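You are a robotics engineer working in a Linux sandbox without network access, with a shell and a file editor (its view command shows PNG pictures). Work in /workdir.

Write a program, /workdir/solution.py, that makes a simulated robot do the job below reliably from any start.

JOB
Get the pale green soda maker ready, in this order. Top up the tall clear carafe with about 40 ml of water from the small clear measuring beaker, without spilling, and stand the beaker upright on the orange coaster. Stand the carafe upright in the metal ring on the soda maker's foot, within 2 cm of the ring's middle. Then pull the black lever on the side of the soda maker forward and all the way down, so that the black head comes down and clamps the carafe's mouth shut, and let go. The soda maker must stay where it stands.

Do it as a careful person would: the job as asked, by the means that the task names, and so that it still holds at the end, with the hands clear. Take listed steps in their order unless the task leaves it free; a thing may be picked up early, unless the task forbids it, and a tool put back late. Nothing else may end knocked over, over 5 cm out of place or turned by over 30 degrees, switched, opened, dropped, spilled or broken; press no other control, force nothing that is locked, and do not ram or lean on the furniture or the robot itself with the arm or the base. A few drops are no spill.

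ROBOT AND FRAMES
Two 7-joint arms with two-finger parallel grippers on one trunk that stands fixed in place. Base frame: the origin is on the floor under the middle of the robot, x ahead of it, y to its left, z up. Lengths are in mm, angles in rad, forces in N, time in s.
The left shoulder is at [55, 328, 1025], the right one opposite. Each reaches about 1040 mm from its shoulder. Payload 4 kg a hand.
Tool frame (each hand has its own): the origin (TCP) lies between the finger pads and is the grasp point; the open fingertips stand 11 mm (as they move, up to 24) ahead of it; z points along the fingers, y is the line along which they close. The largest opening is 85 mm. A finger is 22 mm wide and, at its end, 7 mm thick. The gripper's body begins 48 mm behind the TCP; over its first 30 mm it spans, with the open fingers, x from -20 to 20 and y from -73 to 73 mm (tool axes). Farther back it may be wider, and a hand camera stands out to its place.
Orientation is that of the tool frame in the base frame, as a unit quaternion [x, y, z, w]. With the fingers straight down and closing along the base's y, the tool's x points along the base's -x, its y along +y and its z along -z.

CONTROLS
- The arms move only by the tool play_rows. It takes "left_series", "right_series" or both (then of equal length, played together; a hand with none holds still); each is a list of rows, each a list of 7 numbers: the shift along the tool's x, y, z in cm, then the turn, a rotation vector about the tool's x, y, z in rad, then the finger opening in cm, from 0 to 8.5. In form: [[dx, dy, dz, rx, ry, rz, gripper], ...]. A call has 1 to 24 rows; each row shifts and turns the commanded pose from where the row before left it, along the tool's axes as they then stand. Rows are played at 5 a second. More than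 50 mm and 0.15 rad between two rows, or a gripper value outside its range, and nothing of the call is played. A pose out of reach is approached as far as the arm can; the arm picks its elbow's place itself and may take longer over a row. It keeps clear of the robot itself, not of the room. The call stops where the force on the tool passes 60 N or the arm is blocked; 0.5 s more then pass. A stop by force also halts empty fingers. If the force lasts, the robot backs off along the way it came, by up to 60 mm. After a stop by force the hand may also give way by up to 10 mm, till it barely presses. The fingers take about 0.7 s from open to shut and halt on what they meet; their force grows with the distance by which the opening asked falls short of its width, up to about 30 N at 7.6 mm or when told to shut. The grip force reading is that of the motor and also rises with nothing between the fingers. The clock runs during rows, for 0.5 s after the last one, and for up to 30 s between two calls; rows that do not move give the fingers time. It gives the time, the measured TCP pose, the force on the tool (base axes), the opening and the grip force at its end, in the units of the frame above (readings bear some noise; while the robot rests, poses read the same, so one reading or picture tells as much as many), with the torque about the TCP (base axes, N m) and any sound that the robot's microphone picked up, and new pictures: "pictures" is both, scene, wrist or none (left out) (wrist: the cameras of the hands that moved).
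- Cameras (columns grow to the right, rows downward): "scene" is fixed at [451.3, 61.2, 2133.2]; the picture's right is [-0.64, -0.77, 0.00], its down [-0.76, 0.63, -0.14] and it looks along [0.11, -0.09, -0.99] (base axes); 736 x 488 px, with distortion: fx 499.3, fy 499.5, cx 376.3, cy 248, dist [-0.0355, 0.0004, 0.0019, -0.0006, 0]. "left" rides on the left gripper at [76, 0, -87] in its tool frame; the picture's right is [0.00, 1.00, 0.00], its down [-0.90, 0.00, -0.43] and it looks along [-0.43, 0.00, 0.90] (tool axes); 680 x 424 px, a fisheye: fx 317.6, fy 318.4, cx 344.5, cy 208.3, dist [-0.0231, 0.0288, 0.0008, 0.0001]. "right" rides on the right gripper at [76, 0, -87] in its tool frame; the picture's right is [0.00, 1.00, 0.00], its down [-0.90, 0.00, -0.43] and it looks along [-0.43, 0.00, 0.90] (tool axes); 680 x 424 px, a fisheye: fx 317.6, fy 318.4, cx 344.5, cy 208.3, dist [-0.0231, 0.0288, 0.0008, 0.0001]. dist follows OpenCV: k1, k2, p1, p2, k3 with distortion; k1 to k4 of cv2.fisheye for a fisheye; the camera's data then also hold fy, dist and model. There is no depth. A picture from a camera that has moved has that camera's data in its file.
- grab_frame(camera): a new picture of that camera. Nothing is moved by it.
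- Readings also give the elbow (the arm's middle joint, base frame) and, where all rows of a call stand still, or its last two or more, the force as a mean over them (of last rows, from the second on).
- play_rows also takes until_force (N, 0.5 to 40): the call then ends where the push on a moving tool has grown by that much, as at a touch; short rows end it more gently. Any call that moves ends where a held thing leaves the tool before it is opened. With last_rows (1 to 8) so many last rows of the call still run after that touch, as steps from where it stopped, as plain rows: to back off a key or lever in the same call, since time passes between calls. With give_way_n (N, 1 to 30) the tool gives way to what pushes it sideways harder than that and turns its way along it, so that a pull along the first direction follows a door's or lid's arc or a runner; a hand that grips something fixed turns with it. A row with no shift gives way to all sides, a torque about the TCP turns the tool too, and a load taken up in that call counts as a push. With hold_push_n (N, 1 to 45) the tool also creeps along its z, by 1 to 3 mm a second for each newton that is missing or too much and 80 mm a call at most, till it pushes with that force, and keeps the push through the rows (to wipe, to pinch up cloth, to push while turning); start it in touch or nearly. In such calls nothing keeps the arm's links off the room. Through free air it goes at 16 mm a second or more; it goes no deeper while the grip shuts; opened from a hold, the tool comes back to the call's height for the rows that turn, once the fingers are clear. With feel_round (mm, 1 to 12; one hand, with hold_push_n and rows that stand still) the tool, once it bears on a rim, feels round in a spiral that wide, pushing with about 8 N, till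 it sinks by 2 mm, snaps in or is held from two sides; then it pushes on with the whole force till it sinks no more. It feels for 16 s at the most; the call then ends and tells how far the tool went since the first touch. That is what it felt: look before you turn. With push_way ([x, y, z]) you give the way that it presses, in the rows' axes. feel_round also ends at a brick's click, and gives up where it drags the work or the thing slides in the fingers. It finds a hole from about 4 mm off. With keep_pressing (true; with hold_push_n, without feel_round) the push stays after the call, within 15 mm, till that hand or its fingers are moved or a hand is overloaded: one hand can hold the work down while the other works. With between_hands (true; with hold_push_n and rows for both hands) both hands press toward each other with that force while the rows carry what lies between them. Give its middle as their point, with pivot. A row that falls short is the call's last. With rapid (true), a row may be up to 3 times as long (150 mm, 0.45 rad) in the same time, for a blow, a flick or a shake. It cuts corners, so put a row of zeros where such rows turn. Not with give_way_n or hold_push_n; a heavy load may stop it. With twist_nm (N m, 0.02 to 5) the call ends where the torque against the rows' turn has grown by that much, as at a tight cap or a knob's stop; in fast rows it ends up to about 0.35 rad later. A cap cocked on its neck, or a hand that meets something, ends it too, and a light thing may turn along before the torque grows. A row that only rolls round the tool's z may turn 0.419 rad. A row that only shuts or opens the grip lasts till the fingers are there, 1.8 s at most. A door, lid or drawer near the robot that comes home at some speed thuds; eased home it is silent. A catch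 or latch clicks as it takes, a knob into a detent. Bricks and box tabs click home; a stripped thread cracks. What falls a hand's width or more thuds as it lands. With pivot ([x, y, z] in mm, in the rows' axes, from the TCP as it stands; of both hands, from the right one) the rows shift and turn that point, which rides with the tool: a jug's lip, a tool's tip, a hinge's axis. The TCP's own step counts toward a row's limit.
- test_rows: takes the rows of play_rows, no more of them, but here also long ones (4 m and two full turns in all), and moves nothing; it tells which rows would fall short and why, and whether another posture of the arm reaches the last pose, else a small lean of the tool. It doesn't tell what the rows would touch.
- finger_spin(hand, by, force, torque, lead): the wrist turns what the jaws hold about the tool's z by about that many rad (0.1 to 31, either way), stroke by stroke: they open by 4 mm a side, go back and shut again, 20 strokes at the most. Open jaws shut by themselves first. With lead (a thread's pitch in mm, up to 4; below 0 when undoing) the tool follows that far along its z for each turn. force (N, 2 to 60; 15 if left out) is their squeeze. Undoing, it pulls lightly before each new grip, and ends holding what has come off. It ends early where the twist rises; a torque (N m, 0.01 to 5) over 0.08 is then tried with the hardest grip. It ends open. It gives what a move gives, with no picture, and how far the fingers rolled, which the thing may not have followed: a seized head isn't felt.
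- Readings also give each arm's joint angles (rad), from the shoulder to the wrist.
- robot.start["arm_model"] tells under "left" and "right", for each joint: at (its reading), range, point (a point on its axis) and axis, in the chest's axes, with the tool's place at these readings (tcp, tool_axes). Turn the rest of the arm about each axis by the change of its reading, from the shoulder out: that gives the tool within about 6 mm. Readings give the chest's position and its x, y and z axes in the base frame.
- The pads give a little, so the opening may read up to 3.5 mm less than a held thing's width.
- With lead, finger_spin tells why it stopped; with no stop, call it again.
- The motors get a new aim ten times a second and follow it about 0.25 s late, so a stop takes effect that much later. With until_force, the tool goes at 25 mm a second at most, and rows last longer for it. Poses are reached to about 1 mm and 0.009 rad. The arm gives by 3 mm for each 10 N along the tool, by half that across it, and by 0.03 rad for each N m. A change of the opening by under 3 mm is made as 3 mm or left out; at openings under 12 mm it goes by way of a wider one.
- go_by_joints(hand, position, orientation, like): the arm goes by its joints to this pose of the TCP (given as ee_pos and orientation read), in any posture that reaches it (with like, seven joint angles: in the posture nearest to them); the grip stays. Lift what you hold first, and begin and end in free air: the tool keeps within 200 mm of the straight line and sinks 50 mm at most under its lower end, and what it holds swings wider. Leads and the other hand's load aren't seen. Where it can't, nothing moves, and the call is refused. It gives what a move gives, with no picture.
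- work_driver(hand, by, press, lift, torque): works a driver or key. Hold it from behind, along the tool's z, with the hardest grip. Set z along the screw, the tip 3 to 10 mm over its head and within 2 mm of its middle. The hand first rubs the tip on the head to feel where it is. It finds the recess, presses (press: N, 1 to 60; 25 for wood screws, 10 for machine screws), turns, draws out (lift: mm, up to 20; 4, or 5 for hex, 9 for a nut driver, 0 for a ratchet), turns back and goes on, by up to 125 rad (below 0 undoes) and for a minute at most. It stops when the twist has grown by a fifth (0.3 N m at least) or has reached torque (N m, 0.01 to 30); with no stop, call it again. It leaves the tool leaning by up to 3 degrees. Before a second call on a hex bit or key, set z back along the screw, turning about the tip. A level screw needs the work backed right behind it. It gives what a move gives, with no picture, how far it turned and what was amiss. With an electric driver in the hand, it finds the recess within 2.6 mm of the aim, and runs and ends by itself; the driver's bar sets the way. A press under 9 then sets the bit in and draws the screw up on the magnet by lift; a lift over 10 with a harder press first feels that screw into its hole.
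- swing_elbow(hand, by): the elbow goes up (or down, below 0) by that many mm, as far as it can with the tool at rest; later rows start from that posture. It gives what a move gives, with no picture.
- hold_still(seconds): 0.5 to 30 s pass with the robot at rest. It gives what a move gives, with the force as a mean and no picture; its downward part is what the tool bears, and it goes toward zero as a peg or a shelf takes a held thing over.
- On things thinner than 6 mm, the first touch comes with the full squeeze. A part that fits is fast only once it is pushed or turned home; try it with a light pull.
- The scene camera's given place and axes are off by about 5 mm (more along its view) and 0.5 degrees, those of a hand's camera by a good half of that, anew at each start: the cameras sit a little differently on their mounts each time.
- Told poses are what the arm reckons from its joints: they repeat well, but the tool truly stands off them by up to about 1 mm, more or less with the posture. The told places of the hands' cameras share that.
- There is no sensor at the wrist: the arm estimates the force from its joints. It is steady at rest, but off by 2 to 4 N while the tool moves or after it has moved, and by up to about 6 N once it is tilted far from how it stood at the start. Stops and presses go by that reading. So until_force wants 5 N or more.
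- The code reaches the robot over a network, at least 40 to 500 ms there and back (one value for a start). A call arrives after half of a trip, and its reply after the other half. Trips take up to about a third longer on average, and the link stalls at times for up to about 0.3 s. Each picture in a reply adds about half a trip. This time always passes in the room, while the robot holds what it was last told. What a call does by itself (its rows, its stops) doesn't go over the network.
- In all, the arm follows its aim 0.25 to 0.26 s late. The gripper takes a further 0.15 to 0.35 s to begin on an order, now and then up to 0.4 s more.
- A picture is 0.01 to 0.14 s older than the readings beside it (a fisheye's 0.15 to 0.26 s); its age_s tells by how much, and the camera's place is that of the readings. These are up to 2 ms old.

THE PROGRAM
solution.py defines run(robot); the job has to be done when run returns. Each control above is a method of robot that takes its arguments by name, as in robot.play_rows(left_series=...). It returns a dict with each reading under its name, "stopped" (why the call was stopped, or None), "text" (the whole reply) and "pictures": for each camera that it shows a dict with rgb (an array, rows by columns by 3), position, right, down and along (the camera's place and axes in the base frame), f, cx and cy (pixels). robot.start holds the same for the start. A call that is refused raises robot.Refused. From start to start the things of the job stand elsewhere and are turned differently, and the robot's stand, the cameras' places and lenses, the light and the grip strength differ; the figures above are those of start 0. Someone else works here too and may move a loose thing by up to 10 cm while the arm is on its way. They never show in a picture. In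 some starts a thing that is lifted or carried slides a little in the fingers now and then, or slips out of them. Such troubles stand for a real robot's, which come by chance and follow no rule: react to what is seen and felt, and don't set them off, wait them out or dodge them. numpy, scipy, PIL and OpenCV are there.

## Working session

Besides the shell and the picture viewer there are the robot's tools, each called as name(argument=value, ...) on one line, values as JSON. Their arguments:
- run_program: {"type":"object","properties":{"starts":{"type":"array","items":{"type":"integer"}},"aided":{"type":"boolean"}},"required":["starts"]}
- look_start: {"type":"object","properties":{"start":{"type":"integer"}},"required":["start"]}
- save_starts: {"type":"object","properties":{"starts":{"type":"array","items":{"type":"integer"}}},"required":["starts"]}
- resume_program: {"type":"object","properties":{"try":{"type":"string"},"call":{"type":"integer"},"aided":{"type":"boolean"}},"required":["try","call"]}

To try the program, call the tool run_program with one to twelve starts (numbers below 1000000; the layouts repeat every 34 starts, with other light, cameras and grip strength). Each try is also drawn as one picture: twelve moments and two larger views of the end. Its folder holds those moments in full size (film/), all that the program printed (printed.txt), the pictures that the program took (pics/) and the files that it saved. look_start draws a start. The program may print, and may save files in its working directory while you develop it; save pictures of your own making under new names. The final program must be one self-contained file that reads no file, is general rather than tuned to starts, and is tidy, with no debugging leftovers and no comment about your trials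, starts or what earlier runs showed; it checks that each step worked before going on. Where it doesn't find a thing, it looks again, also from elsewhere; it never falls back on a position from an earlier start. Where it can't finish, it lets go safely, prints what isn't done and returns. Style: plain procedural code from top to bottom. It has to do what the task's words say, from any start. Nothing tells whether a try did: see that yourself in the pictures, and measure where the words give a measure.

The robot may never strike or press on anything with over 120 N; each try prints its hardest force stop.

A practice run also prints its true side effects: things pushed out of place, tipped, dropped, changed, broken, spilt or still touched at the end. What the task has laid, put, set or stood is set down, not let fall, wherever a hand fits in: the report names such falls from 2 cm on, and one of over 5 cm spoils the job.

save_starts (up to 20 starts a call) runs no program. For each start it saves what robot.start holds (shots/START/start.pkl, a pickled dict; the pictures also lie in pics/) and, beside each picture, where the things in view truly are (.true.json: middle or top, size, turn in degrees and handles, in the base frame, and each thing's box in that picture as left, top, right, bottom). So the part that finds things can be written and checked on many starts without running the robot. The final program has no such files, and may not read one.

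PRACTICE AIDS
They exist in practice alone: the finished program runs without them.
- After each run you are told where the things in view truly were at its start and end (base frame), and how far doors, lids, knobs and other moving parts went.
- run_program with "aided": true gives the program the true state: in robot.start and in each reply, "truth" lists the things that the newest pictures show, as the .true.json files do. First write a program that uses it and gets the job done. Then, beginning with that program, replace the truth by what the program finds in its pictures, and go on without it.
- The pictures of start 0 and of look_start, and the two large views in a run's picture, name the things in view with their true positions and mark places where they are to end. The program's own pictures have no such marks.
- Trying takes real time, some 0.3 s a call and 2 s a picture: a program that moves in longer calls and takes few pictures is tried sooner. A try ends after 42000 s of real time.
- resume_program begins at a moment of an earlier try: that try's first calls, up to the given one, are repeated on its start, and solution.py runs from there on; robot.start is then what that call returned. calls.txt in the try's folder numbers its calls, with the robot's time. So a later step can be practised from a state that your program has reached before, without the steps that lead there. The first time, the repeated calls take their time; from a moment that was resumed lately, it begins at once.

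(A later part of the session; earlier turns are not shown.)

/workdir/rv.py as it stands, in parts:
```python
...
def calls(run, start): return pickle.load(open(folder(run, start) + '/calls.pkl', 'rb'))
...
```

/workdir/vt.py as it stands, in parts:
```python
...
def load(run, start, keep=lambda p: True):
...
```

```bash
cd /workdir && cat src/p3_steps.py
```

```text
# ---------------------------------------------------------------- taking and setting down

def clear_ways(hand, ways, body, without=()):
    """The numbers of those ways, lists of tool poses, that are clear and in reach.

    The roomiest come first, and of about equally roomy ones the earliest.
    """
    rooms = [room([way[0]] + [pose for a, b in zip(way, way[1:]) for pose in steps(a, b, 25, 0.25)], body, without)
             for way in ways]
    for number in np.argsort(np.linspace(0, 100, len(ways)) ** 0.5 - np.minimum(rooms, 20)):
        if rooms[number] > LEAST_ROOM and reaches(hand, ways[number]):
            yield number


def best_way(hand, ways, body, without=()):
    return next((ways[number] for number in clear_ways(hand, ways, body, without)), None)


def needed(way):
    if way is None:
        raise NoRoom('there is no room for the hand')
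    return way


def watch(target, avoid):
    """Takes the right camera to where it looks down at a point and keeps clear of the left hand."""
    eyes = [target + heading(azimuth * DEG) * reach + UP * height for height in (210, 250, 290)
            for azimuth in (-140, -150, -160) for reach in (250, 290)]
    poses = [looking(eye, target) for eye in eyes] + [PARKED]
    body = hand_points(85)
    taken = spatial.cKDTree(np.concatenate([carry(pose, body) for pose in avoid]))
    ways = [[pose] for pose in poses if taken.query(carry(pose, body))[0].min() > 45]
    travel('right', needed(best_way('right', ways, body))[0])


def way_to_take(name, grips, serves, without=()):
    """The way in to the best of these grips that serves for what is to follow, or None."""
    ways = [[stood_off(S.at[name] @ grip), S.at[name] @ grip, raised(S.at[name] @ grip, 40)] for grip in grips]
    for number in clear_ways('left', ways, hand_points(OPENING[name]), [name, *without]):
        if serves(np.linalg.inv(grips[number])):
            return ways[number]
    return None


def take(name, grips, serves):
    """Looks at a thing from close by, grips it and lifts it a little."""
    way = needed(way_to_take(name, grips, serves))
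    grip = np.linalg.inv(S.at[name]) @ way[1]
    set_fingers('left', min(OPENING.values()))
    travel('left', way[0])
    set_fingers('left', OPENING[name])
    check_things(name)
    slide('left', raised(stood_off(S.at[name] @ grip), -8))
    free = slide('left', S.at[name] @ grip, 6, until_force=8)
    if not free:
        S.map[map_cells(carry(tool('left'), hand_points(OPENING[name])))] -= 25
    if not (free and 45 < set_fingers('left', 0) < 60):
        set_fingers('left', OPENING[name])
        slide('left', stood_off(S.aim['left']))
        raise Trouble(f'the {name} could not be gripped')
    if name == 'carafe':
        set_fingers('left', S.now['left_finger_gap'] - 4)
    S.held, S.in_hand = name, np.linalg.inv(grip)
    slide('left', raised(S.aim['left'], LIFT), 7)
    check_grip(look('left'))


def check_neck():
    """Stands the carafe down for a new grip if the fingers have slid up to its rim and there is room under it."""
    place = standing(*held_pose()[:2, 3])
    if np.linalg.inv(S.in_hand)[2, 3] > NECK + 12 and room([place], solid_points('carafe')) > LEAST_ROOM:
        slide('left', raised(S.aim['left'], -held_pose()[2, 3] + COUNTER - 25), 3, until_force=7)
        let_go('carafe')
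        raise Trouble('the carafe slid in the fingers')


def creep(way, *cameras):
    """Carries the carafe through these tool poses in short legs, and after each makes up for any slide."""
    check_neck()
    places = [S.aim['left'], *way] @ S.in_hand
    for place in [place for a, b in zip(places, places[1:]) for place in steps(a, b, 35, 0.3)]:
        slide('left', place @ np.linalg.inv(S.in_hand), 10)
        check_grip(look(*cameras))
        check_neck()


def bring(goal):
    """Carries what is held to the goal pose, after lifting it toward that height as far as there is room.

    The carafe topples in a fall, so it stays at its height where it can: if it slips, its neck is still in the fingers.
    """
    here, body, rise = S.aim['left'], laden(S.held, S.in_hand), (goal @ S.in_hand)[2, 3] - held_pose()[2, 3]
    if S.held == 'carafe':
        halfway = frame((here + goal)[:3, 3] / 2, here[:3, :3] @ turn(turn_between(here, goal) / 2))
        bends = [[frame(bend * heading(azimuth * DEG)) @ halfway] for bend in (35, 70) for azimuth in range(0, 360, 45)]
        way = best_way('left', [[here, *bend, goal] for bend in [[], *bends]], body)
        if way:
            return creep(way[1:], 'left')
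    ways = [steps(here, raised(here, share * rise), 25) for share in (0.9, 0.7, 0.5, 0.3) if share * rise > 10]
    way = best_way('left', ways, body)
    if way:
        slide('left', way[-1], 14)
    travel('left', goal)


def ways_to_put(in_hand, place, azimuths, lead, height):
    """For each azimuth of the hand, its way to stand a thing on a place: ahead and above, over it, down and away."""
    upright = np.linalg.inv(in_hand)
    ways = []
    for azimuth in azimuths:
        down = standing(*place[:2], azimuth * DEG - azimuth_of(upright[:3, 0] + upright[:3, 2]), place[2]) @ upright
        ahead = frame(-heading(azimuth * DEG) * lead) @ raised(down, height)
        ways.append([ahead, raised(down, min(height, 26)), down, stood_off(down)])
    return ways


def let_go(name):
    """Opens the fingers round what stands, draws the hand back and looks whether the thing has stayed."""
    if S.held:
        release()
    set_fingers('left', OPENING[name])
    slide('left', stood_off(S.aim['left']), 12)
    return check_things(name)


def lower(down):
    """Lowers what is held till it bears; tells by how much it then stands too high."""
    slide('left', raised(down, 12), 6)
    if slide('left', raised(down, -14), 3, until_force=7):
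        raise Trouble(f'the {S.held} met nothing to stand on')
    return tool('left')[2, 3] - down[2, 3]


def put_aside(*wishes):
    """Stands what is held on a roomy part of the counter, where the first wish that can be met is met."""
    name, before = S.held, S.at[S.held]
    places = S.counter_places
    merit = np.minimum(distance(places + 30 * UP), 105) - 0.15 * np.linalg.norm(places - before[:3, 3], axis=1)
    if name == 'beaker':
        yaws = np.array([180, 0, 155, -25]) * DEG
    else:
        yaws = azimuth_of(held_pose()[:3, 0]) + np.array([0, 0.4, -0.4])
    stands = [standing(*place[:2], yaw) for place in places[np.argsort(-merit)[:50]] for yaw in yaws]
    ways = [[stood_off(down), down] for down in stands @ np.linalg.inv(S.in_hand)]
    numbers = list(clear_ways('left', ways, np.r_[laden(name, S.in_hand), hand_points(OPENING[name])]))
    if not numbers:
        raise NoRoom(f'there is no room to set the {name} down')

    def meets(wish, number):
        S.held, S.at[name] = None, stands[number]
        met = wish()
        S.held, S.at[name] = name, before
        return met

    number = next((number for wish in wishes for number in numbers if meets(wish, number)), numbers[0])
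    bring(ways[number][0] if name == 'beaker' else raised(ways[number][1], LIFT))
    check_grip(check_things(None))
    down = stands[number] @ np.linalg.inv(S.in_hand)
    slide('left', raised(down, LIFT))
    lower(down)
    let_go(name)


def back_off():
    """Takes the left hand up or back from the things, and then opens it or takes its load out of the view."""
    here, body = S.aim['left'], laden(S.held, S.in_hand) if S.held else hand_points(S.now['left_finger_gap'])
    ends = [raised(drawn_back(here, back), up) for back, up in ((0, 110), (50, 70), (0, 50), (120, 0))]
    slide('left', (best_way('left', [steps(here, end, 25) for end in ends], body, ['beaker', 'carafe']) or [here])[-1])
    if not S.held:
        return set_fingers('left', 85)
    ways = [way[:1] for height in (160, 120) for x in (540, 480)
            for way in ways_to_put(S.in_hand, [x, 330, COUNTER], (0, -20, -40, -60), 0, height)]
    travel('left', (best_way('left', ways, body) or [S.aim['left']])[0])


# ---------------------------------------------------------------- the job

def beaker_grips(pitches):
    """Grips across the beaker's top, the squarest first; only steep fingers fit in close to spout and handle."""
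    return [pointing([0, 0, BEAKER_TOP - 21], (side + offset) * DEG, pitch * DEG)
            for offset in (0, 14, -14, 28, -28, 40, -40, 52, -52) for pitch in pitches for side in (180, 0)
            if abs(offset) < 30 or abs(pitch - 90) < 15]


def carafe_grips():
    """Grips with the neck deep between the pads."""
    return [drawn_back(pointing([0, 0, NECK], azimuth * DEG - azimuth_of(S.at['carafe'][:3, 0]), 8 * DEG), -8)
            for azimuth in (-20, -35, -5, -50, -65, 10, -80, -95)]


def pouring(in_hand, style, tilt, above=0.0):
    """The tool pose that holds the tilted beaker with its spout just over the carafe's mouth.

    The style is the azimuth of the stream and the least height of the spout over the mouth.
    """
    azimuth, least = style
    height = CARAFE_TOP + max(least, (21 * np.cos(tilt) - 1) / np.sin(tilt)) + above
    lip = S.at['carafe'][:3, 3] + height * UP - 8 * heading(azimuth)
    beaker = frame(lip, turn(azimuth * UP) @ turn([0, tilt, 0])) @ frame([-SPOUT, 0, -BEAKER_TOP])
    return beaker @ np.linalg.inv(in_hand)


def way_to_pour(in_hand, style):
    tipping = [pouring(in_hand, style, tilt * DEG) for tilt in (30, 45, 60, 80)]
    return [pouring(in_hand, style, READY_TILT, 40), *tipping]


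def pouring_style(in_hand):
    """The best style of pouring with this grip, or None."""
    toward_arm = azimuth_of(forward('left', joints('left'))[1][1] - S.at['carafe'][:3, 3])
    beaker = solid_points('beaker')
    body = np.r_[hand_points(54), carry(in_hand, beaker[beaker[:, 0] < -10])]
    for least in (13, 22):
        styles = [(toward_arm + offset * DEG, least) for offset in (0, -15, 15, -30, 30, -45, 45, -60, -75)]
        for number in clear_ways('left', [way_to_pour(in_hand, style) for style in styles], body, ['beaker']):
            return styles[number]
    return None


def take_beaker(grips, serves):
    """Takes the beaker in a grip that serves, setting it and the carafe aside in turn till there is such a grip."""
    any_grip = beaker_grips([90, 78, 102, 60])

    def ready():
        return way_to_take('beaker', grips, serves) is not None

    def movable():
        return serves(np.linalg.inv(grips[0])) and way_to_take('beaker', any_grip, np.any) is not None

    if S.held == 'beaker' and serves(S.in_hand):
        return
    for _ in range(4):
        moved = S.held
        if S.held:
            put_aside(ready, movable)
        if ready():
            return take('beaker', grips, serves)
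        if moved != 'beaker' and movable():
            take('beaker', any_grip, np.any)
        else:
            needed(way_to_take('beaker', any_grip, np.any, ['carafe']))
            take('carafe', carafe_grips(), np.any)
    raise NoRoom('there is no room to take the beaker')


def gauge():
    """Holds the beaker upright before the right camera, with the fingers to the sides, and reads its water's height."""
    eye, place = np.array([340.0, 70, 1225]), np.array([470.0, 210, 1185])
    for attempt in range(3):
        askew = azimuth_of(S.in_hand[1]) % np.pi - np.pi / 2
        stands = [frame(place, turn([0, -lean * DEG, 0]) @ turn((yaw * DEG - askew) * UP))
                  for lean in (0, 10) for yaw in np.roll([-135, 45, -150, 30, -120, 60], -attempt)]
        ways = [[pose, raised(pose, -30)] for pose in stands @ np.linalg.inv(S.in_hand)]
        try:
            bring(needed(best_way('left', ways, laden('beaker', S.in_hand)))[0])
        except NoRoom:
            continue
        travel('right', looking(eye, place - 55 * UP))
        views = look('left', 'right')
        check_grip(views)
        for _ in range(2):
            slide('left', raised(S.aim['left'], -15), 5)
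            views += look('right')
        level = water_level(views[1:])
        log('LEVEL', level, S.dbg)
        travel('right', PARKED)
        if level:
            return level
    return 0.0


def pour(style, level):
    """Tips the beaker briskly, so that the stream holds together, just as far as leaves this level in it."""
    most = np.interp(level, *np.transpose(TILT_FOR_LEVEL))
    log('POUR', level, most)
    slide('left', pouring(S.in_hand, style, 30 * DEG), 8)
    tilts = np.r_[np.linspace(30, most, 9)[1:], [most] * 5, np.linspace(most, 30, 8)[1:]]
    play('left', [pouring(S.in_hand, style, tilt * DEG) for tilt in tilts])
    slide('left', pouring(S.in_hand, style, READY_TILT, 40), 10)


def top_up():
    if S.poured > ENOUGH_ML:
        return
    take_beaker(beaker_grips([90, 78, 102]), lambda in_hand: pouring_style(in_hand) is not None)
    for pours in range(4):
        level = gauge()
        if S.first_level is None and level < BEAKER_FLOOR + ENOUGH_ML / ML_PER_MM:
            raise Trouble('the beaker does not show enough water')
        S.first_level = S.first_level or level
        S.poured = (S.first_level - max(level, BEAKER_FLOOR)) * ML_PER_MM
        if S.poured > ENOUGH_ML:
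            return
        if pours < 3:
            check_things('carafe')
            style = needed(pouring_style(S.in_hand))
            travel('left', pouring(S.in_hand, style, READY_TILT, 40))
            check_grip(check_things('carafe'))
            pour(style, S.first_level - WANTED_ML / ML_PER_MM - 1.5 * pours)
    raise Trouble('too little water has left the beaker')


def way_to_coaster(in_hand):
    ways = [way for aside in (0, -11, 11) for way in ways_to_put(
        in_hand, S.at['coaster'][:3, 3] + [0, aside, COASTER_TOP], (0, -8, 8, -16, 16, -25, 25, -40), 55, 75)]
    body = np.r_[laden('beaker', in_hand), hand_points(OPENING['beaker'])]
    return best_way('left', ways, body, ['coaster', 'beaker'])


def way_to_ring(in_hand):
    place = carry(S.at['maker'], [0, 0, FOOT_TOP])
    ways = ways_to_put(in_hand, place, (-35, -25, -45, -15, -5), 125, OVER_RING - FOOT_TOP)
    return best_way('left', ways, hand_points(85), ['carafe'])


def seat(way_to):
    """Looks at what is held over its place, and lowers it till it sits there."""
    for leeway in (5, 6.5, 8):
        check_grip(check_things(None))
        over, down = needed(way_to(S.in_hand))[1:3]
        slide('left', over, 5)
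        height = lower(down)
        log('TOUCH', height)
        if height < leeway:
            return
        slide('left', over, 6)
    raise Trouble(f'the {S.held} does not settle in its place')


def stands_on(name, base, within):
    return S.held != name and apart(S.at[name], S.at[base]) < within


def beaker_to_coaster():
    if not stands_on('beaker', 'coaster', 20):
        take_beaker(beaker_grips([44, 56, 32, 66]), lambda in_hand: way_to_coaster(in_hand) is not None)
        bring(needed(way_to_coaster(S.in_hand))[0])
        check_grip(check_things('coaster'))
        slide('left', needed(way_to_coaster(S.in_hand))[1], 10)
        seat(way_to_coaster)
        let_go('beaker')
        S.watched.discard('beaker')


def leave_centred():
    """Lets go of the carafe in the ring, and shifts it while its mouth is off the middle of the narrow head."""
    for last in (False, False, True):
        grip, views = S.aim['left'], let_go('carafe')
        shift = (settled(views, HEAD, S.at['maker']) - settled(views, MOUTH, S.at['carafe']))[:3, 3] * [1, 1, 0]
        log('MISS', np.round(shift[:2], 1).tolist())
        if last or np.linalg.norm(shift) < 2.2:
            return
        if slide('left', grip, 6, until_force=8) and 45 < set_fingers('left', 0) < 60:
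            play('left', [frame(share * shift + height * UP) @ grip
                          for share, height in ((0, 3), (0.8, 3), (0.8, 1), (0.8, 0))])


def carafe_to_ring():
    if not stands_on('carafe', 'maker', 8):
        if not S.held:
            take('carafe', carafe_grips(), lambda in_hand: way_to_ring(in_hand) is not None)
        way = needed(way_to_ring(S.in_hand))
        bring(raised(way[0], LIFT - OVER_RING))
        watch(carry(S.at['maker'], [0, 0, 110]), way)
        check_grip(check_things('maker'))
        creep(needed(way_to_ring(S.in_hand))[:2], 'left', 'right')
        seat(way_to_ring)
        leave_centred()


def on_lever(angle):
    """The tool pose that pinches the lever when it has been pulled by this angle.

    The hand turns with the lever as far as the wrist allows, so that the pads do not drag on it.
    """
    pinched = LEVER_PIVOT + turn([0, -angle, 0]) @ [0, 0, 76]
    return S.at['maker'] @ drawn_back(pointing(pinched, 0, max(20 * DEG - angle, -25 * DEG)), 4)


def clamp():
    travel('left', looking(carry(S.at['maker'], [-190, 130, 380]), carry(S.at['maker'], [0, 0, 220])))
    start = lever_angle(look('left'))
    log('LEVER', start / DEG)
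    if start > LEVER_DOWN:
        return
    set_fingers('right', 36)
    travel('right', drawn_back(on_lever(start), 70))
    check_things('maker')
    if slide('right', on_lever(start), 6, until_force=10) and 8 < set_fingers('right', 0) < 20:
        play('right', [on_lever(angle) for angle in np.arange(start, LEVER_DOWN, 2.5 * DEG)])
        play('right', [on_lever(angle) for angle in LEVER_DOWN + np.arange(24) * DEG], until_force=13)
    set_fingers('right', 26)
    slide('right', drawn_back(S.aim['right'], 100), 10)
    slide('right', drawn_back(on_lever(0), 130))
    end = lever_angle(look('left'))
    log('LEVER', end / DEG)
    if end < LEVER_DOWN:
        raise Trouble('the lever is not all the way down')


def withdraw():
    travel('right', PARKED)
    travel('left', looking(*LOOKOUTS[3][1:]))


def run(robot):
    S.robot, S.now, S.held, S.at = robot, dict(robot.start), None, {}
    S.aim = {hand: tool(hand) for hand in ('left', 'right')}
    S.opening = {'left': 85.0, 'right': 85.0}
    S.mount = {camera: np.zeros(6) for camera in ('left', 'right', 'scene')}
    S.first_view = view_of('scene', robot.start['pictures']['scene'])
    S.front, S.counter_places, S.watched = 300, [], set(SOLIDS)
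    x, y, z = MAP_GRID
    set_map((x > 400) & (z < COUNTER + 200) | (x > 630) | (x > 280) & (y < -460))
    S.poured, S.first_level = 0.0, None

    job = {'top up the carafe': top_up, 'stand the beaker on the coaster': beaker_to_coaster,
           'stand the carafe in the ring': carafe_to_ring, 'pull the lever down': clamp, 'clear the hands': withdraw}
    done, margin = 0, 12
    for attempt in range(12):
        try:
            if attempt:
                back_off()
            else:
                for hand, y in (('right', -320), ('left', 320)):
                    hop(hand, posture(hand, pointing([380, y, 1200], 0, 60 * DEG)))
            survey(attempt)
            for done, step in enumerate(job.values()):
                step()
            print(f'Done: about {S.poured:.0f} ml added, beaker on the coaster, carafe clamped in the ring.')
            return
        except (Trouble, robot.Refused) as trouble:
            print('Looking again, because', trouble)
            log('TROUBLE', trouble)
            if isinstance(trouble, NoRoom) and margin:
                S.map, margin = S.map + 4, margin - 4

    try:
        if S.held:
            put_aside()
        back_off()
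    except (Trouble, robot.Refused) as trouble:
        print('While letting go:', trouble)
    print('Not done:', ', '.join(list(job)[done:]))
```

```bash
cd /workdir && cat src/rec.py && cat rig2_tail.py && cat mkrig2.sh && cat sl.sh && diff src_019/p3_steps.py src/p3_steps.py | head -150
```

```text
# ---------------------------------------------------------------- recorder (dev only)
import pickle, time, traceback, sys
LOGFILE = open('log.txt', 'w', buffering=1)
TRUTH, CURVES, MAX_CALLS = {}, [], 450
TRUE_NAMES = {'beaker': 'small measuring beaker', 'carafe': 'soda carafe', 'coaster': 'cork coaster', 'maker': 'soda maker stand'}
def true_pose(name):
    t = TRUTH.get(TRUE_NAMES[name])
    if t is None: return None
    if name == 'maker': return standing(*t['top'][:2], (t['yaw'] + 90) * DEG)
    yaw = t['yaw'] * DEG * (name == 'beaker'); c = np.array(t['centre']) + 19.5 * heading(yaw) * (name == 'beaker')
    return standing(c[0], c[1], yaw, t['foot_top_z'][0])
def log(*a):
    if a[0] in ('survey', 'check', 'search', 'held'):
        kind, name, pose, score, others = a; true = true_pose(name.strip('*')); extra = ''
        if kind == 'held':
            slip = pose @ np.linalg.inv(S.in_hand); extra = 'slip %s %s' % (np.round(slip[:3, 3], 1).tolist(), np.round(turn_between(np.eye(4), slip) / DEG, 1).tolist())
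            pose = tool('left') @ pose
            if lean_of(pose) > 6 * DEG: true = None
        err = '' if true is None else 'err %s yaw %.0f' % (np.round(pose[:3, 3] - true[:3, 3], 1).tolist(), ((azimuth_of(pose[:3, 0]) - azimuth_of(true[:3, 0])) / DEG + 180) % 360 - 180 if name[0] in 'bm' else 0)
        a = ('   ##', kind, name, np.round(pose[:3, 3]).astype(int).tolist(), 'score %.2f' % score, err, extra, ' '.join('%.2f' % s for s in sorted(others)[::-1][:4]))
    elif a[0] == 'LEVEL':
        h, s = a[2]; CURVES.append((h, s)); peaks = np.flatnonzero(s == ndimage.maximum_filter(s, 15)); peaks = peaks[np.argsort(-s[peaks])[:3]]
        a = ('   ## LEVEL', ' '.join('%.1f(%.2f)' % (h[k], s[k]) for k in peaks))
    elif a[0] in ('POUR', 'TOUCH', 'LEVER', 'TROUBLE', 'MISS'):
        a = ('   ##', *['%.1f' % x if isinstance(x, float) else x for x in a])
    print(*a, file=LOGFILE)

class Recorder:
    def __init__(self, robot):
        self.robot, self.start, self.Refused, self.count, self.calls = robot, robot.start, robot.Refused, 0, []
        self.keep('start', {}, robot.start)
    def keep(self, method, args, reply):
        stack = [f.name for f in traceback.extract_stack()[:-2] if f.name not in ('<module>', '<lambda>', 'run', 'job')]
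        stack = [n for n in stack if n in globals()]
        TRUTH.update({t['name']: t for t in reply.get('truth') or []})
        pics = {c: {k: v for k, v in p.items() if k != 'rgb'} for c, p in (reply.get('pictures') or {}).items()}
        self.calls.append(dict(n=self.count, method=method, args=args, stack=stack, pics=pics, held=getattr(S, 'held', None),
                               in_hand=getattr(S, 'in_hand', None), at=dict(getattr(S, 'at', {})), reply={k: v for k, v in reply.items() if k != 'pictures'}))
        hand = args.get('hand') or ('left' if 'left_series' in args else 'right' if 'right_series' in args else None)
        line = '%d t%.1f %s %s' % (self.count, reply.get('time', -1), '>'.join(stack), args.get('camera', ''))
        if hand:
            line += ' %s %s q%s F%s gap %s' % (hand[0], reply[hand + '_ee_pos'], np.round(reply[hand + '_joint angles'], 1).tolist(), reply[hand + '_ft_force'], reply[hand + '_finger_gap'])
        if method != 'hold_still': log(line)
        if reply.get('stopped'): log('   STOP', reply['stopped'][:110])
        if method != 'start':
            for text in reply['text'].split('\n'):
                if text and not text.startswith(('time:', 'left_', 'right_', 'chest ', 'truth', 'taken', 'left joints', 'right joints', 'stopped in')): log('   >>', text[:200])
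        self.count += 1
    def __getattr__(self, method):
        def call(**args):
            reply = getattr(self.robot, method)(**args)
            self.keep(method, args, reply)
            if self.count > MAX_CALLS: raise RuntimeError('dev bail-out')
            return reply
        return call

job = run
def run(robot):
    recorder = Recorder(robot)
    try:
        job(recorder)
    except Exception:
        log(traceback.format_exc()); print(traceback.format_exc()[-600:])
    finally:
        pickle.dump(recorder.calls, open('calls.pkl', 'wb'))


HOME, COUNT = [], [0]


def top_up():
    pass


def beaker_to_coaster():
    HOME.append(S.at['carafe'])
    while COUNT[0] < CYCLES:
        COUNT[0] += 1
        if not S.held:
            take('carafe', carafe_grips(), lambda in_hand: way_to_ring(in_hand) is not None)
        home = frame((HOME[0] - S.at['carafe'])[:3, 3]) @ S.aim['left'] @ S.in_hand
        way = needed(way_to_ring(S.in_hand))
        bring(raised(way[0], LIFT - OVER_RING))
        watch(carry(S.at['maker'], [0, 0, 110]), way)
        check_grip(check_things('maker'))
        creep(needed(way_to_ring(S.in_hand))[:2], 'left', 'right')
        back = needed(way_to_ring(S.in_hand))[0]
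        creep([back, raised(back, LIFT - OVER_RING)], 'left', 'right')
        travel('right', PARKED)
        place = standing(*home[:2, 3], azimuth_of(home[:3, 0]))
        bring(raised(place @ np.linalg.inv(S.in_hand), LIFT))
        lower(place @ np.linalg.inv(S.in_hand))
        let_go('carafe')
#!/bin/bash
cd /workdir/src; (cat p1_motion.py p2_vision.py p3_steps.py; echo "CYCLES = $1"; cat ../rig2_tail.py; sed 's/{}, \[\], 450/{}, [], 700/' rec.py) > ../solution.py; python -c "compile(open('/workdir/solution.py').read(),'s','exec')"
#!/bin/bash
# sl.sh RUN_START PATTERN BEFORE : compact log before a pattern
grep -B$3 -m${4:-9} "$2" runs/$1/log.txt | grep -v -E '##  *(check|survey|search) |look (left|right)' | sed -E 's/q\[[^]]*\]//; s/(carafe_to_ring|beaker_to_coaster)>//; s/>slide>play//; s/\.[0-9]+([],])/\1/g; s/ +/ /g; s/; the commanded.*//; s/yaw 0 //' | cut -c1-130
62a63,64
>     if name == 'carafe':
>         set_fingers('left', S.now['left_finger_gap'] - 4)
64c66
<     slide('left', raised(S.aim['left'], 25), 7)
---
>     slide('left', raised(S.aim['left'], LIFT), 7)
67a70,88
> def check_neck():
>     """Stands the carafe down for a new grip if the fingers have slid up to its rim and there is room under it."""
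>     place = standing(*held_pose()[:2, 3])
>     if np.linalg.inv(S.in_hand)[2, 3] > NECK + 12 and room([place], solid_points('carafe')) > LEAST_ROOM:
>         slide('left', raised(S.aim['left'], -held_pose()[2, 3] + COUNTER - 25), 3, until_force=7)
>         let_go('carafe')
>         raise Trouble('the carafe slid in the fingers')
> 
> 
> def creep(way, *cameras):
>     """Carries the carafe through these tool poses in short legs, and after each makes up for any slide."""
>     check_neck()
>     places = [S.aim['left'], *way] @ S.in_hand
>     for place in [place for a, b in zip(places, places[1:]) for place in steps(a, b, 35, 0.3)]:
>         slide('left', place @ np.linalg.inv(S.in_hand), 10)
>         check_grip(look(*cameras))
>         check_neck()
> 
> 
69,70c90,100
<     """Lifts what is held toward the height of the goal pose, as far as there is room, and carries it there."""
<     here, rise = S.aim['left'], (goal @ S.in_hand)[2, 3] - held_pose()[2, 3]
---
>     """Carries what is held to the goal pose, after lifting it toward that height as far as there is room.
> 
>     The carafe topples in a fall, so it stays at its height where it can: if it slips, its neck is still in the fingers.
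>     """
>     here, body, rise = S.aim['left'], laden(S.held, S.in_hand), (goal @ S.in_hand)[2, 3] - held_pose()[2, 3]
>     if S.held == 'carafe':
>         halfway = frame((here + goal)[:3, 3] / 2, here[:3, :3] @ turn(turn_between(here, goal) / 2))
>         bends = [[frame(bend * heading(azimuth * DEG)) @ halfway] for bend in (35, 70) for azimuth in range(0, 360, 45)]
>         way = best_way('left', [[here, *bend, goal] for bend in [[], *bends]], body)
>         if way:
>             return creep(way[1:], 'left')
72c102
<     way = best_way('left', ways, laden(S.held, S.in_hand))
---
>     way = best_way('left', ways, body)
85c115
<         ways.append([ahead, raised(down, 26), down, stood_off(down)])
---
>         ways.append([ahead, raised(down, min(height, 26)), down, stood_off(down)])
128c158
<     bring(ways[number][0])
---
>     bring(ways[number][0] if name == 'beaker' else raised(ways[number][1], LIFT))
131c161
<     slide('left', raised(down, 25))
---
>     slide('left', raised(down, LIFT))
158c188,189
<     return [pointing([0, 0, NECK], azimuth * DEG - azimuth_of(S.at['carafe'][:3, 0]), 8 * DEG)
---
>     """Grips with the neck deep between the pads."""
>     return [drawn_back(pointing([0, 0, NECK], azimuth * DEG - azimuth_of(S.at['carafe'][:3, 0]), 8 * DEG), -8)
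282c313,314
<     ways = ways_to_put(in_hand, carry(S.at['maker'], [0, 0, FOOT_TOP]), (-35, -25, -45, -15, -5), 125, 32)
---
>     place = carry(S.at['maker'], [0, 0, FOOT_TOP])
>     ways = ways_to_put(in_hand, place, (-35, -25, -45, -15, -5), 125, OVER_RING - FOOT_TOP)
286,289c318,319
< def stand_on(base, way_to):
<     """Takes what is held over its base, looks, and lowers it till it sits there."""
<     check_grip(check_things(base))
<     slide('left', needed(way_to(S.in_hand))[1], 10)
---
> def seat(way_to):
>     """Looks at what is held over its place, and lowers it till it sits there."""
310c340,342
<         stand_on('coaster', way_to_coaster)
---
>         check_grip(check_things('coaster'))
>         slide('left', needed(way_to_coaster(S.in_hand))[1], 10)
>         seat(way_to_coaster)
333c365
<         bring(way[0])
---
>         bring(raised(way[0], LIFT - OVER_RING))
335c367,369
<         stand_on('maker', way_to_ring)
---
>         check_grip(check_things('maker'))
>         creep(needed(way_to_ring(S.in_hand))[:2], 'left', 'right')
>         seat(way_to_ring)
388c422
<     for attempt in range(8):
---
>     for attempt in range(12):
```

```bash
cd /workdir && grep -E '## (held|TROUBLE|TOUCH)|take>set_fingers' runs/038_start68/log.txt | sed -E 's/q\[[^]]*\]//; s/yaw 0 //' | cut -c1-170 | head -90; cat t_68.py; cat t_true_hand.py
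```

```text
31 t94.2 beaker_to_coaster>take>set_fingers>play  l [397.1, 293.2, 1233.6]  F[1.0, -1.2, 0.1] gap 70.4
38 t116.2 beaker_to_coaster>take>set_fingers>play  l [435.5, 44.6, 1140.7]  F[4.7, -2.5, -0.7] gap 85.2
44 t124.1 beaker_to_coaster>take>set_fingers>play  l [477.8, 40.9, 1081.6]  F[2.4, -1.1, 0.9] gap 57.2
45 t125.1 beaker_to_coaster>take>set_fingers>play  l [477.8, 40.9, 1081.6]  F[2.4, -1.0, 0.7] gap 57.2
   ## held carafe [484, 42, 928] score 0.80 err [8.9, 0.4, 4.4] slip [-4.6, -0.9, -0.4] [-0.1, 4.8, 0.3] 
   ## held carafe [516, 35, 929] score 0.78 err [7.5, 0.1, 3.4] slip [-0.0, -0.1, -0.5] [0.0, 0.8, 0.3] 
   ## held carafe [546, 25, 931] score 0.74 err [4.5, 0.5, 4.5] slip [-0.7, -0.1, -1.0] [-0.0, 1.5, 0.0] 
   ## held carafe [576, 19, 933] score 0.60 err [0.5, 1.7, 4.5] slip [-0.6, 0.4, -0.7] [0.0, 1.3, -0.0] 
   ## held carafe [612, 4, 933] score 0.70 err [6.8, -5.8, 1.1] slip [-0.5, 0.5, 1.3] [0.0, 3.6, -0.3] 
   ## held carafe [608, 8, 933] score 0.67 err [3.5, -2.5, 1.4] slip [0.1, -0.0, -0.6] [0.0, -1.3, 0.2] 
   ## TROUBLE there is no room for the hand
   ## TROUBLE there is no room for the hand
   ## TROUBLE there is no room for the hand
   ## TROUBLE there is no room for the hand
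   ## TROUBLE there is no room for the hand
   ## TROUBLE there is no room for the hand
   ## TROUBLE there is no room for the hand
   ## TROUBLE there is no room for the hand
   ## TROUBLE there is no room for the hand
   ## TROUBLE there is no room for the hand
   ## TROUBLE there is no room for the hand
   ## TROUBLE there is no room for the hand
   ## held carafe [510, 11, 933] score 0.76 err [-0.0, 0.2, 0.3] slip [-0.7, -0.4, 0.7] [-0.0, -0.3, 0.1] 
import replay, traceback, sys, numpy as np
text=open('/workdir/runs/038_start68/solution.py').read().split('# ---------------------------------------------------------------- recorder')[0]
open('/tmp/s68.py','w').write(text)
G={'log':lambda *a:None}; exec(compile(text,'/tmp/s68.py','exec'),G)
n=[0]
def pr(*a):
    print(*a,[(f.name,f.lineno) for f in traceback.extract_tb(sys.exc_info()[2])]); n[0]+=1
    S=G['S']; D=G['DEG']
    print('in_hand',np.round(np.linalg.inv(S.in_hand),2).tolist())
    place=G['carry'](S.at['maker'],[0,0,16])
    for az,way in zip((-35,-25,-45,-15,-5,-55),G['ways_to_put'](S.in_hand,place,(-35,-25,-45,-15,-5,-55),125,21)):
        print(az,[round(G['room']([p],G['hand_points'](85),['carafe'])) for p in way],G['reaches']('left',way),[None if q is None else (round(q[2],2),round(q[3],2)) for q in [G['posture']('left',p) for p in way]])
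    if n[0]==2: raise SystemExit
G['print']=pr
G['run'](replay.Replay(38,68))
"""True in-hand poses from the aided truth, at every grip check."""
from vt import *
def true_in_hand(t, left, guess):
    def miss(c):
        p = left @ nudge(c) @ guess
        return np.r_[carry(p, [-19.5, 0, 35]) - t['centre'], carry(p, [-57.5, 0, 38]) - t['handles'][0], (lean_of(p) / DEG - t['tilt']) * 1.0, c[1] / 1.0, c[3] / 0.005, c[5] / 0.1, c[4] / 2]
    r = optimize.least_squares(miss, np.zeros(6)); return nudge(r.x) @ guess, np.abs(r.fun[:7]).max()
def checks(run, start):
    C = rv.calls(run, start); S.now = {}; out = []
    for k, c in enumerate(C):
        S.now.update(c['reply'])
        if c['held'] == 'beaker' and 'left' in c['pics']:
            T = [t for t in c['reply'].get('truth') or [] if 'beaker' in t['name']]
            after = next((d['in_hand'] for d in C[k + 1:k + 3] if not d['pics']), None)
            if T and after is not None: out.append(dict(n=c['n'], stack=c['stack'], t=T[0], left=tool('left'), before=c['in_hand'], after=after, time=S.now['time'], gap=S.now['left_finger_gap']))
    return out
def rel(a, b):
    d = a @ np.linalg.inv(b); return d[0, 3], d[2, 3], turn_between(np.eye(4), d)[1] / DEG
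if __name__ == '__main__':
    for a in sys.argv[1:]:
        K = checks(*map(int, a.split('_'))); g = K[0]['before']; print(a)
        for k in K[:26]:
            true, e = true_in_hand(k['t'], k['left'], k['after'])
            print(' %d t%.0f %s gap %.1f res %.1f true x%.1f z%.1f r%.1f' % (k['n'], k['time'], k['stack'][1][:6], k['gap'], e, *rel(true, g)), ' est-true x%.1f z%.1f r%.1f' % rel(k['after'], true))
```

```bash
cd /workdir && grep -n "NECK" src_019/p1_motion.py; for d in runs/017_* runs/018_*; do echo $d $(grep -E 'carafe_to_ring>take>set_fingers' $d/log.txt | tail -1 | sed -E 's/.*gap/gap/') $(grep -E '## held carafe' $d/log.txt | sed -E 's/.*slip //' | head -4 | tr '\n' '|'); done | cut -c1-220; for d in runs/038_start51 runs/038_start56 runs/038_start62; do echo $d; grep -E '## (held|TROUBLE|TOUCH)|take>set_fingers' $d/log.txt | grep -v -E 'gap (70|85)' | sed -E 's/q\[[^]]*\]//; s/yaw 0 //; s/.*take>set_fingers.*gap/GRIP/; s/ +## held carafe//; s/score //' | cut -c1-110 | head -24; done
```

```text
21:CARAFE_TOP, NECK = 194.0, 177.0
runs/017_start0 gap 54.3 [-2.1, -0.0, 1.5] [0.0, 0.0, 0.4] |[0.6, 0.1, -0.8] [0.0, 0.2, 0.2] |[1.5, -0.5, -0.4] [-0.0, 0.5, -0.4] |
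runs/017_start16 gap 56.0 [-0.7, 0.4, 1.9] [-0.0, 0.1, -0.5] |[0.3, -0.2, 0.6] [0.0, -0.1, 0.6] |[0.5, -0.2, -0.4] [0.0, 0.6, 0.2] |
runs/017_start18 gap 56.0 [-0.8, 0.8, 0.5] [0.0, 0.0, 0.5] |[-1.1, -1.1, -0.2] [-0.0, 0.1, -0.2] |[0.6, 0.4, -0.1] [-0.0, 0.3, -0.2] |
runs/017_start23 gap 54.7 [-0.7, 0.2, 1.1] [-0.0, 0.4, -0.5] |[0.3, -0.3, -1.0] [0.1, -0.2, 0.9] |[-2.3, -0.3, 0.1] [0.0, 0.0, 0.1] |
runs/017_start26 gap 56.4 [0.6, -0.1, 0.8] [-0.0, 0.2, -0.7] |[-0.2, 0.4, -0.5] [0.0, 0.0, 0.3] |[0.5, -0.3, -0.3] [0.0, 0.1, 0.1] |
runs/017_start33 gap 56.2 [-1.3, 0.3, 0.7] [0.0, 0.4, 0.2] |[0.0, -0.1, -0.4] [-0.0, 0.2, -0.1] |[-2.9, 0.3, 3.3] [-0.0, 4.3, -0.0] |[-0.5, -0.2, -1.2] [0.0, -0.6, -0.0] |
runs/017_start5 gap 56.0 [-1.9, 0.2, 0.7] [-0.0, -0.2, -0.1] |[-0.0, -0.2, -0.5] [0.0, 0.4, 0.4] |[1.0, -0.0, -0.3] [0.0, 0.2, 0.3] |
runs/017_start7 gap 57.2 [0.8, -0.1, 0.1] [-0.0, 0.4, -0.0] |[0.2, 0.2, -0.1] [0.0, -0.1, 0.2] |[-0.5, 0.2, 0.0] [0.0, 0.4, 0.1] |[-0.0, -0.4, 0.3] [-0.0, -0.2, -0.1] |
runs/018_start35 gap 56.5 [-19.8, -0.2, 2.5] [0.0, -3.2, 0.2] |[-0.5, 0.2, 1.5] [-0.0, 2.2, -0.3] |[0.3, -0.1, -0.2] [-0.0, -0.1, -0.5] |
runs/018_start36 gap 55.6 [-0.3, 0.0, 1.0] [-0.0, 0.3, -0.3] |[0.6, 0.1, -1.0] [0.0, -0.7, 0.5] |[0.2, -0.1, -0.1] [0.0, 0.2, 0.2] |
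runs/018_start37 gap 55.4 [0.6, -0.2, 0.8] [-0.0, 0.5, -0.2] |[0.5, 0.8, -0.8] [-0.0, -0.6, 0.1] |[0.1, -0.0, -0.1] [-0.0, -0.1, -0.3] |
runs/018_start40 gap 54.8 [-2.3, 0.9, 2.4] [-0.0, -0.1, -0.6] |[0.2, -0.5, -0.2] [-0.0, -0.2, -0.2] |[-0.7, -0.3, 0.2] [0.0, -0.3, 0.2] |
runs/018_start42 gap 55.4 [-4.5, 0.2, 1.6] [-0.0, 0.3, -0.7] |[-3.9, 0.3, 1.8] [-0.1, 0.4, -0.9] |[-2.1, -0.4, -2.3] [0.1, 0.3, 0.9] |[1.0, -0.1, -0.5] [0.0, 0.6, 0.3] |
runs/018_start44 gap 56.0 [-1.5, 0.2, 1.5] [0.0, 0.2, 0.2] |[-0.2, -0.1, -0.6] [-0.0, 0.0, -0.1] |[0.1, 0.0, -0.5] [0.0, 0.3, 0.1] |
runs/018_start45 gap 56.4 [-0.0, -0.8, 1.2] [-0.0, -0.2, -0.1] |[0.4, 0.5, -0.8] [0.0, -0.1, 0.2] |[0.2, 0.1, 0.0] [0.0, 0.2, 0.2] |
runs/018_start58 gap 54.7 [-0.1, 0.5, 0.3] [-0.0, 0.9, -0.5] |[0.2, 0.2, -0.4] [0.0, 0.0, 0.3] |[0.2, -0.6, -0.2] [0.0, 0.3, 0.3] |
runs/038_start51
GRIP 57.5
GRIP 57.5
   ## TROUBLE the carafe slipped out of the fingers
GRIP 56.7
GRIP 56.7
 [538, 120, 934] 0.79 err [-0.7, -1.5, -0.8] slip [0.3, -0.1, 1.0] [-0.0, 0.1, -0.5] 
 [565, 104, 935] 0.84 err [-1.7, -3.3, -0.2] slip [-0.0, 0.1, 0.3] [-0.0, 0.0, -0.4] 
 [593, 91, 934] 0.84 err [-1.6, -1.9, -0.2] slip [-0.1, -0.2, -0.5] [-0.0, -0.0, -0.0] 
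 [623, 75, 934] 0.84 err [-0.7, -2.7, -0.2] slip [0.1, 0.2, 0.4] [0.0, 0.2, 0.1] 
 [651, 63, 934] 0.83 err [0.1, -1.0, -0.3] slip [-0.1, -0.5, 0.1] [-0.0, 0.0, 0.4] 
 [651, 66, 934] 0.75 err [-0.1, 1.8, 0.2] slip [0.3, -0.2, -0.5] [0.0, -0.4, 0.7] 
 [652, 63, 946] 0.75 err [0.3, 0.6, -0.0] slip [-0.1, 0.1, -0.0] [0.0, -0.0, 0.1] 
 [676, 44, 946] 0.75 err [-1.1, 0.5, 0.2] slip [0.0, 0.1, -0.1] [-0.0, -0.2, -0.1] 
 [702, 25, 947] 0.80 err [-1.4, -0.6, -0.3] slip [0.1, -0.0, 0.4] [-0.0, 0.1, -0.2] 
 [729, 8, 946] 0.78 err [0.1, 0.1, 0.1] slip [-0.1, 0.0, -0.0] [0.0, 0.3, 0.2] 
 [752, -10, 946] 0.64 err [-0.7, -0.1, 0.1] slip [0.0, 0.1, -0.5] [0.0, -0.2, -0.1] 
 [727, 8, 946] 0.78 err [-0.5, 0.0, 0.2] slip [0.0, -0.2, 0.6] [-0.0, 0.3, 0.1] 
 [701, 26, 946] 0.80 err [-0.4, -0.6, -0.3] slip [-0.2, 0.0, -0.3] [-0.0, -0.2, -0.1] 
 [676, 44, 946] 0.76 err [-1.2, -0.0, 0.0] slip [0.1, -0.3, -0.2] [-0.0, -0.0, -0.0] 
 [651, 62, 946] 0.77 err [-0.2, 0.7, -0.0] slip [-0.1, 0.2, 0.1] [0.0, 0.2, 0.2] 
 [651, 62, 935] 0.75 err [0.4, 0.8, -0.4] slip [0.1, -0.1, 0.1] [-0.0, -0.0, 0.0] 
 [622, 76, 933] 0.84 err [1.4, -0.0, 0.3] slip [-0.4, 0.2, 0.7] [0.0, 0.2, 0.0] 
 [593, 92, 934] 0.85 err [0.5, -0.0, -0.5] slip [0.0, -0.1, -0.2] [-0.0, 0.0, -0.2] 
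 [563, 107, 934] 0.84 err [0.5, -0.8, -0.7] slip [-0.0, 0.4, -0.1] [0.0, -0.0, -0.0] 
runs/038_start56
GRIP 58.7
GRIP 58.7
 [524, 127, 935] 0.78 err [1.3, 0.1, 0.3] slip [0.7, 0.4, 0.4] [0.1, -0.2, 0.7] 
 [551, 114, 929] 0.69 err [1.6, 1.4, 0.7] slip [-5.0, -0.1, -0.2] [-0.0, 0.4, 0.1] 
 [574, 99, 935] 0.75 err [-0.4, -1.6, -0.1] slip [-0.9, 0.0, 1.2] [-0.1, -0.3, -0.9] 
 [599, 87, 935] 0.72 err [-1.8, -1.4, 0.8] slip [-0.3, -0.0, -0.9] [-0.0, 0.6, -0.6] 
 [627, 74, 935] 0.79 err [-0.5, -2.2, 1.2] slip [0.1, 0.1, 0.5] [-0.0, 0.3, -0.3] 
 [653, 61, 934] 0.79 err [0.3, -2.5, 1.3] slip [-0.1, 0.1, 0.3] [0.0, 0.3, -0.0] 
 [653, 65, 935] 0.73 err [0.3, 0.8, 1.9] slip [0.4, -0.2, -0.6] [0.0, -0.4, 0.8] 
 [653, 62, 946] 0.72 err [0.2, 0.5, 0.4] slip [-0.3, -0.2, -0.2] [-0.0, 0.2, 0.2] 
 [677, 45, 947] 0.73 err [-0.5, 1.0, 1.2] slip [0.1, 0.0, 0.0] [0.0, -0.4, 0.4] 
 [704, 24, 947] 0.76 err [-0.2, -0.7, 1.3] slip [0.1, -0.1, 0.2] [-0.0, 0.3, -0.3] 
 [729, 8, 947] 0.73 err [-0.3, -0.4, 0.7] slip [-0.1, -0.1, 0.0] [-0.0, 0.0, -0.2] 
 [755, -9, 947] 0.58 err [0.4, 1.4, 1.4] slip [0.1, -0.0, -0.3] [0.0, 0.1, 0.6] 
 [729, 8, 947] 0.72 err [0.3, -0.3, 0.9] slip [-0.1, 0.1, 0.4] [-0.0, -0.1, -0.3] 
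 [704, 26, 947] 0.76 err [-0.0, 0.1, 0.8] slip [-0.0, 0.3, 0.0] [0.0, 0.0, -0.1] 
 [679, 45, 947] 0.72 err [0.7, 1.4, 0.6] slip [0.1, -0.2, -0.4] [0.0, -0.3, 0.4] 
 [653, 61, 947] 0.74 err [0.6, 0.1, 0.7] slip [-0.2, -0.3, 0.1] [-0.0, 0.3, 0.0] 
 [652, 61, 935] 0.74 err [0.2, -0.2, 1.1] slip [0.1, 0.2, -0.0] [0.0, 0.0, -0.0] 
 [628, 75, 935] 0.75 err [2.0, 1.5, 1.1] slip [0.1, 0.1, 0.2] [0.0, -0.0, 0.5] 
 [599, 88, 935] 0.71 err [-0.6, 1.3, 1.3] slip [0.2, -0.3, -0.3] [-0.0, -0.3, -0.2] 
 [574, 101, 935] 0.71 err [-0.9, 1.5, 2.0] slip [0.0, 0.4, -0.0] [0.0, -0.2, -0.2] 
 [550, 115, 935] 0.63 err [0.2, 0.6, 1.6] slip [-0.4, 0.1, 0.1] [0.0, 0.1, 0.1] 
 [525, 127, 935] 0.66 err [1.0, 0.5, 0.9] slip [-0.1, -0.3, -0.0] [-0.0, 0.3, 0.1] 
runs/038_start62
GRIP 56.8
GRIP 56.8
 [513, -21, 933] 0.73 err [1.0, -2.3, -0.8] slip [-0.8, 0.2, 0.9] [0.0, 0.6, -0.2] 
 [542, -26, 934] 0.78 err [1.6, -2.5, -0.9] slip [0.4, -0.2, 0.2] [-0.0, 0.1, -0.0] 
 [568, -29, 933] 0.79 err [1.2, -2.4, -0.8] slip [-0.3, 0.0, 0.1] [-0.0, 0.1, -0.2] 
 [597, -33, 934] 0.86 err [0.9, -2.6, -0.9] slip [-0.3, 0.1, 0.2] [0.0, 0.0, 0.1] 
 [625, -35, 934] 0.84 err [1.4, -2.5, -0.9] slip [-0.1, -0.2, -0.1] [-0.0, 0.3, 0.0] 
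 [652, -39, 934] 0.84 err [1.4, -1.6, -0.6] slip [0.2, -0.3, -0.1] [-0.0, -0.1, -0.1] 
 [651, -36, 935] 0.76 err [0.3, 0.8, -0.3] slip [0.2, -0.2, -0.6] [0.0, -0.6, 0.4] 
 [653, -39, 946] 0.78 err [0.4, 0.3, -1.0] slip [0.0, 0.1, 0.2] [0.0, 0.1, 0.1] 
 [679, -56, 946] 0.74 err [0.7, 0.4, -1.3] slip [-0.1, 0.2, -0.2] [0.0, -0.1, 0.3] 
 [703, -75, 947] 0.81 err [0.4, -0.8, -0.3] slip [0.3, -0.1, 0.3] [-0.0, 0.1, -0.3] 
 [730, -92, 946] 0.75 err [1.5, 0.1, -1.1] slip [-0.0, 0.1, -0.2] [0.0, 0.3, 0.4] 
 [757, -110, 946] 0.57 err [2.1, 0.4, 0.4] slip [-0.1, -0.3, -0.1] [-0.0, 0.3, 0.2] 
 [730, -92, 946] 0.75 err [0.7, -0.2, 0.1] slip [-0.1, 0.1, 0.3] [0.0, -0.3, -0.0] 
 [703, -75, 947] 0.78 err [0.1, -1.0, -0.5] slip [-0.0, 0.1, -0.3] [-0.0, -0.2, -0.4] 
 [680, -56, 946] 0.75 err [0.5, -0.3, -1.0] slip [-0.0, -0.0, 0.0] [-0.0, -0.0, 0.0] 
 [654, -39, 946] 0.78 err [1.1, -0.4, -0.9] slip [-0.3, -0.3, 0.2] [-0.0, 0.2, -0.2] 
 [654, -40, 935] 0.77 err [0.6, -0.7, -1.2] slip [0.2, 0.4, 0.0] [0.0, -0.0, 0.0] 
 [626, -37, 934] 0.86 err [1.2, -2.0, -1.0] slip [-0.3, 0.2, 0.3] [0.0, 0.4, -0.2] 
 [599, -33, 934] 0.85 err [2.0, -1.6, -0.7] slip [0.0, -0.4, 0.1] [-0.0, 0.0, 0.2] 
 [570, -30, 935] 0.78 err [1.1, -2.3, -1.2] slip [0.4, 0.3, 0.2] [0.0, 0.0, -0.2] 
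 [541, -25, 935] 0.76 err [-0.1, -0.8, -0.1] slip [0.3, 0.2, -0.7] [0.0, -0.4, 0.2] 
 [515, -24, 933] 0.74 err [1.7, -3.1, -1.6] slip [-0.8, -0.0, 0.3] [-0.0, 0.5, -0.3] 
```

```bash
cd /workdir && python - <<'E'
import pickle
for d in ('038_start51','038_start56','038_start62','038_start68','036_start56','037_start56'):
    try: C=pickle.load(open(f'runs/{d}/calls.pkl','rb'))
    except Exception as e: print(d,e); continue
    last=None; out=[]
    for c in C:
        r=c['reply']
        if 'left_finger_gap' in r:
            rows=c['args'].get('left_series'); op=rows[-1][6]*10 if rows else (last[0] if last else 85)
            k=(round(op,1),r['left_finger_gap'],r['left_grasp_force'])
            if op<60 and (last is None or abs(k[0]-last[0])>0.5 or abs(k[1]-last[1])>0.7 or abs(k[2]-last[2])>3): out.append('%d:%s'%(c['n'],k))
            last=k
    print(d,' '.join(out)[:900])
E
```

```text
038_start51 41:(0.0, 57.5, 27.7) 42:(53.5, 57.5, 17.2) 43:(53.5, 54.0, 1.5) 44:(53.5, 53.1, 0.2) 85:(0.0, 56.7, 27.4) 86:(52.7, 56.7, 17.4) 179:(0.0, 56.7, 27.8) 180:(52.7, 56.7, 16.9) 184:(52.7, 52.7, 12.5) 235:(0.0, 57.5, 27.5) 236:(53.5, 57.5, 17.2)
038_start56 41:(0.0, 58.7, 39.0) 42:(54.7, 58.7, 20.6) 46:(54.7, 55.1, 8.7) 142:(0.0, 58.4, 39.3) 143:(54.4, 58.4, 20.5) 182:(54.4, 55.1, 0.8)
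038_start62 40:(0.0, 56.8, 24.4) 41:(52.8, 56.8, 24.7) 141:(0.0, 56.8, 24.6) 142:(52.8, 56.8, 25.0) 238:(0.0, 56.8, 25.2) 239:(52.8, 56.8, 24.8) 340:(0.0, 56.8, 24.5) 341:(52.8, 56.8, 24.9) 342:(52.8, 54.5, 19.5) 389:(0.0, 57.7, 25.2) 390:(53.7, 57.7, 24.7) 397:(53.7, 53.9, 0.8) 436:(0.0, 57.1, 24.7) 437:(53.1, 57.1, 24.5) 487:(0.0, 56.0, 24.6)
038_start68 44:(0.0, 57.2, 21.6) 45:(53.2, 57.2, 21.7) 46:(53.2, 54.0, 14.9)
036_start56 [Errno 2] No such file or directory: 'runs/036_start56/calls.pkl'
037_start56 [Errno 2] No such file or directory: 'runs/037_start56/calls.pkl'
```

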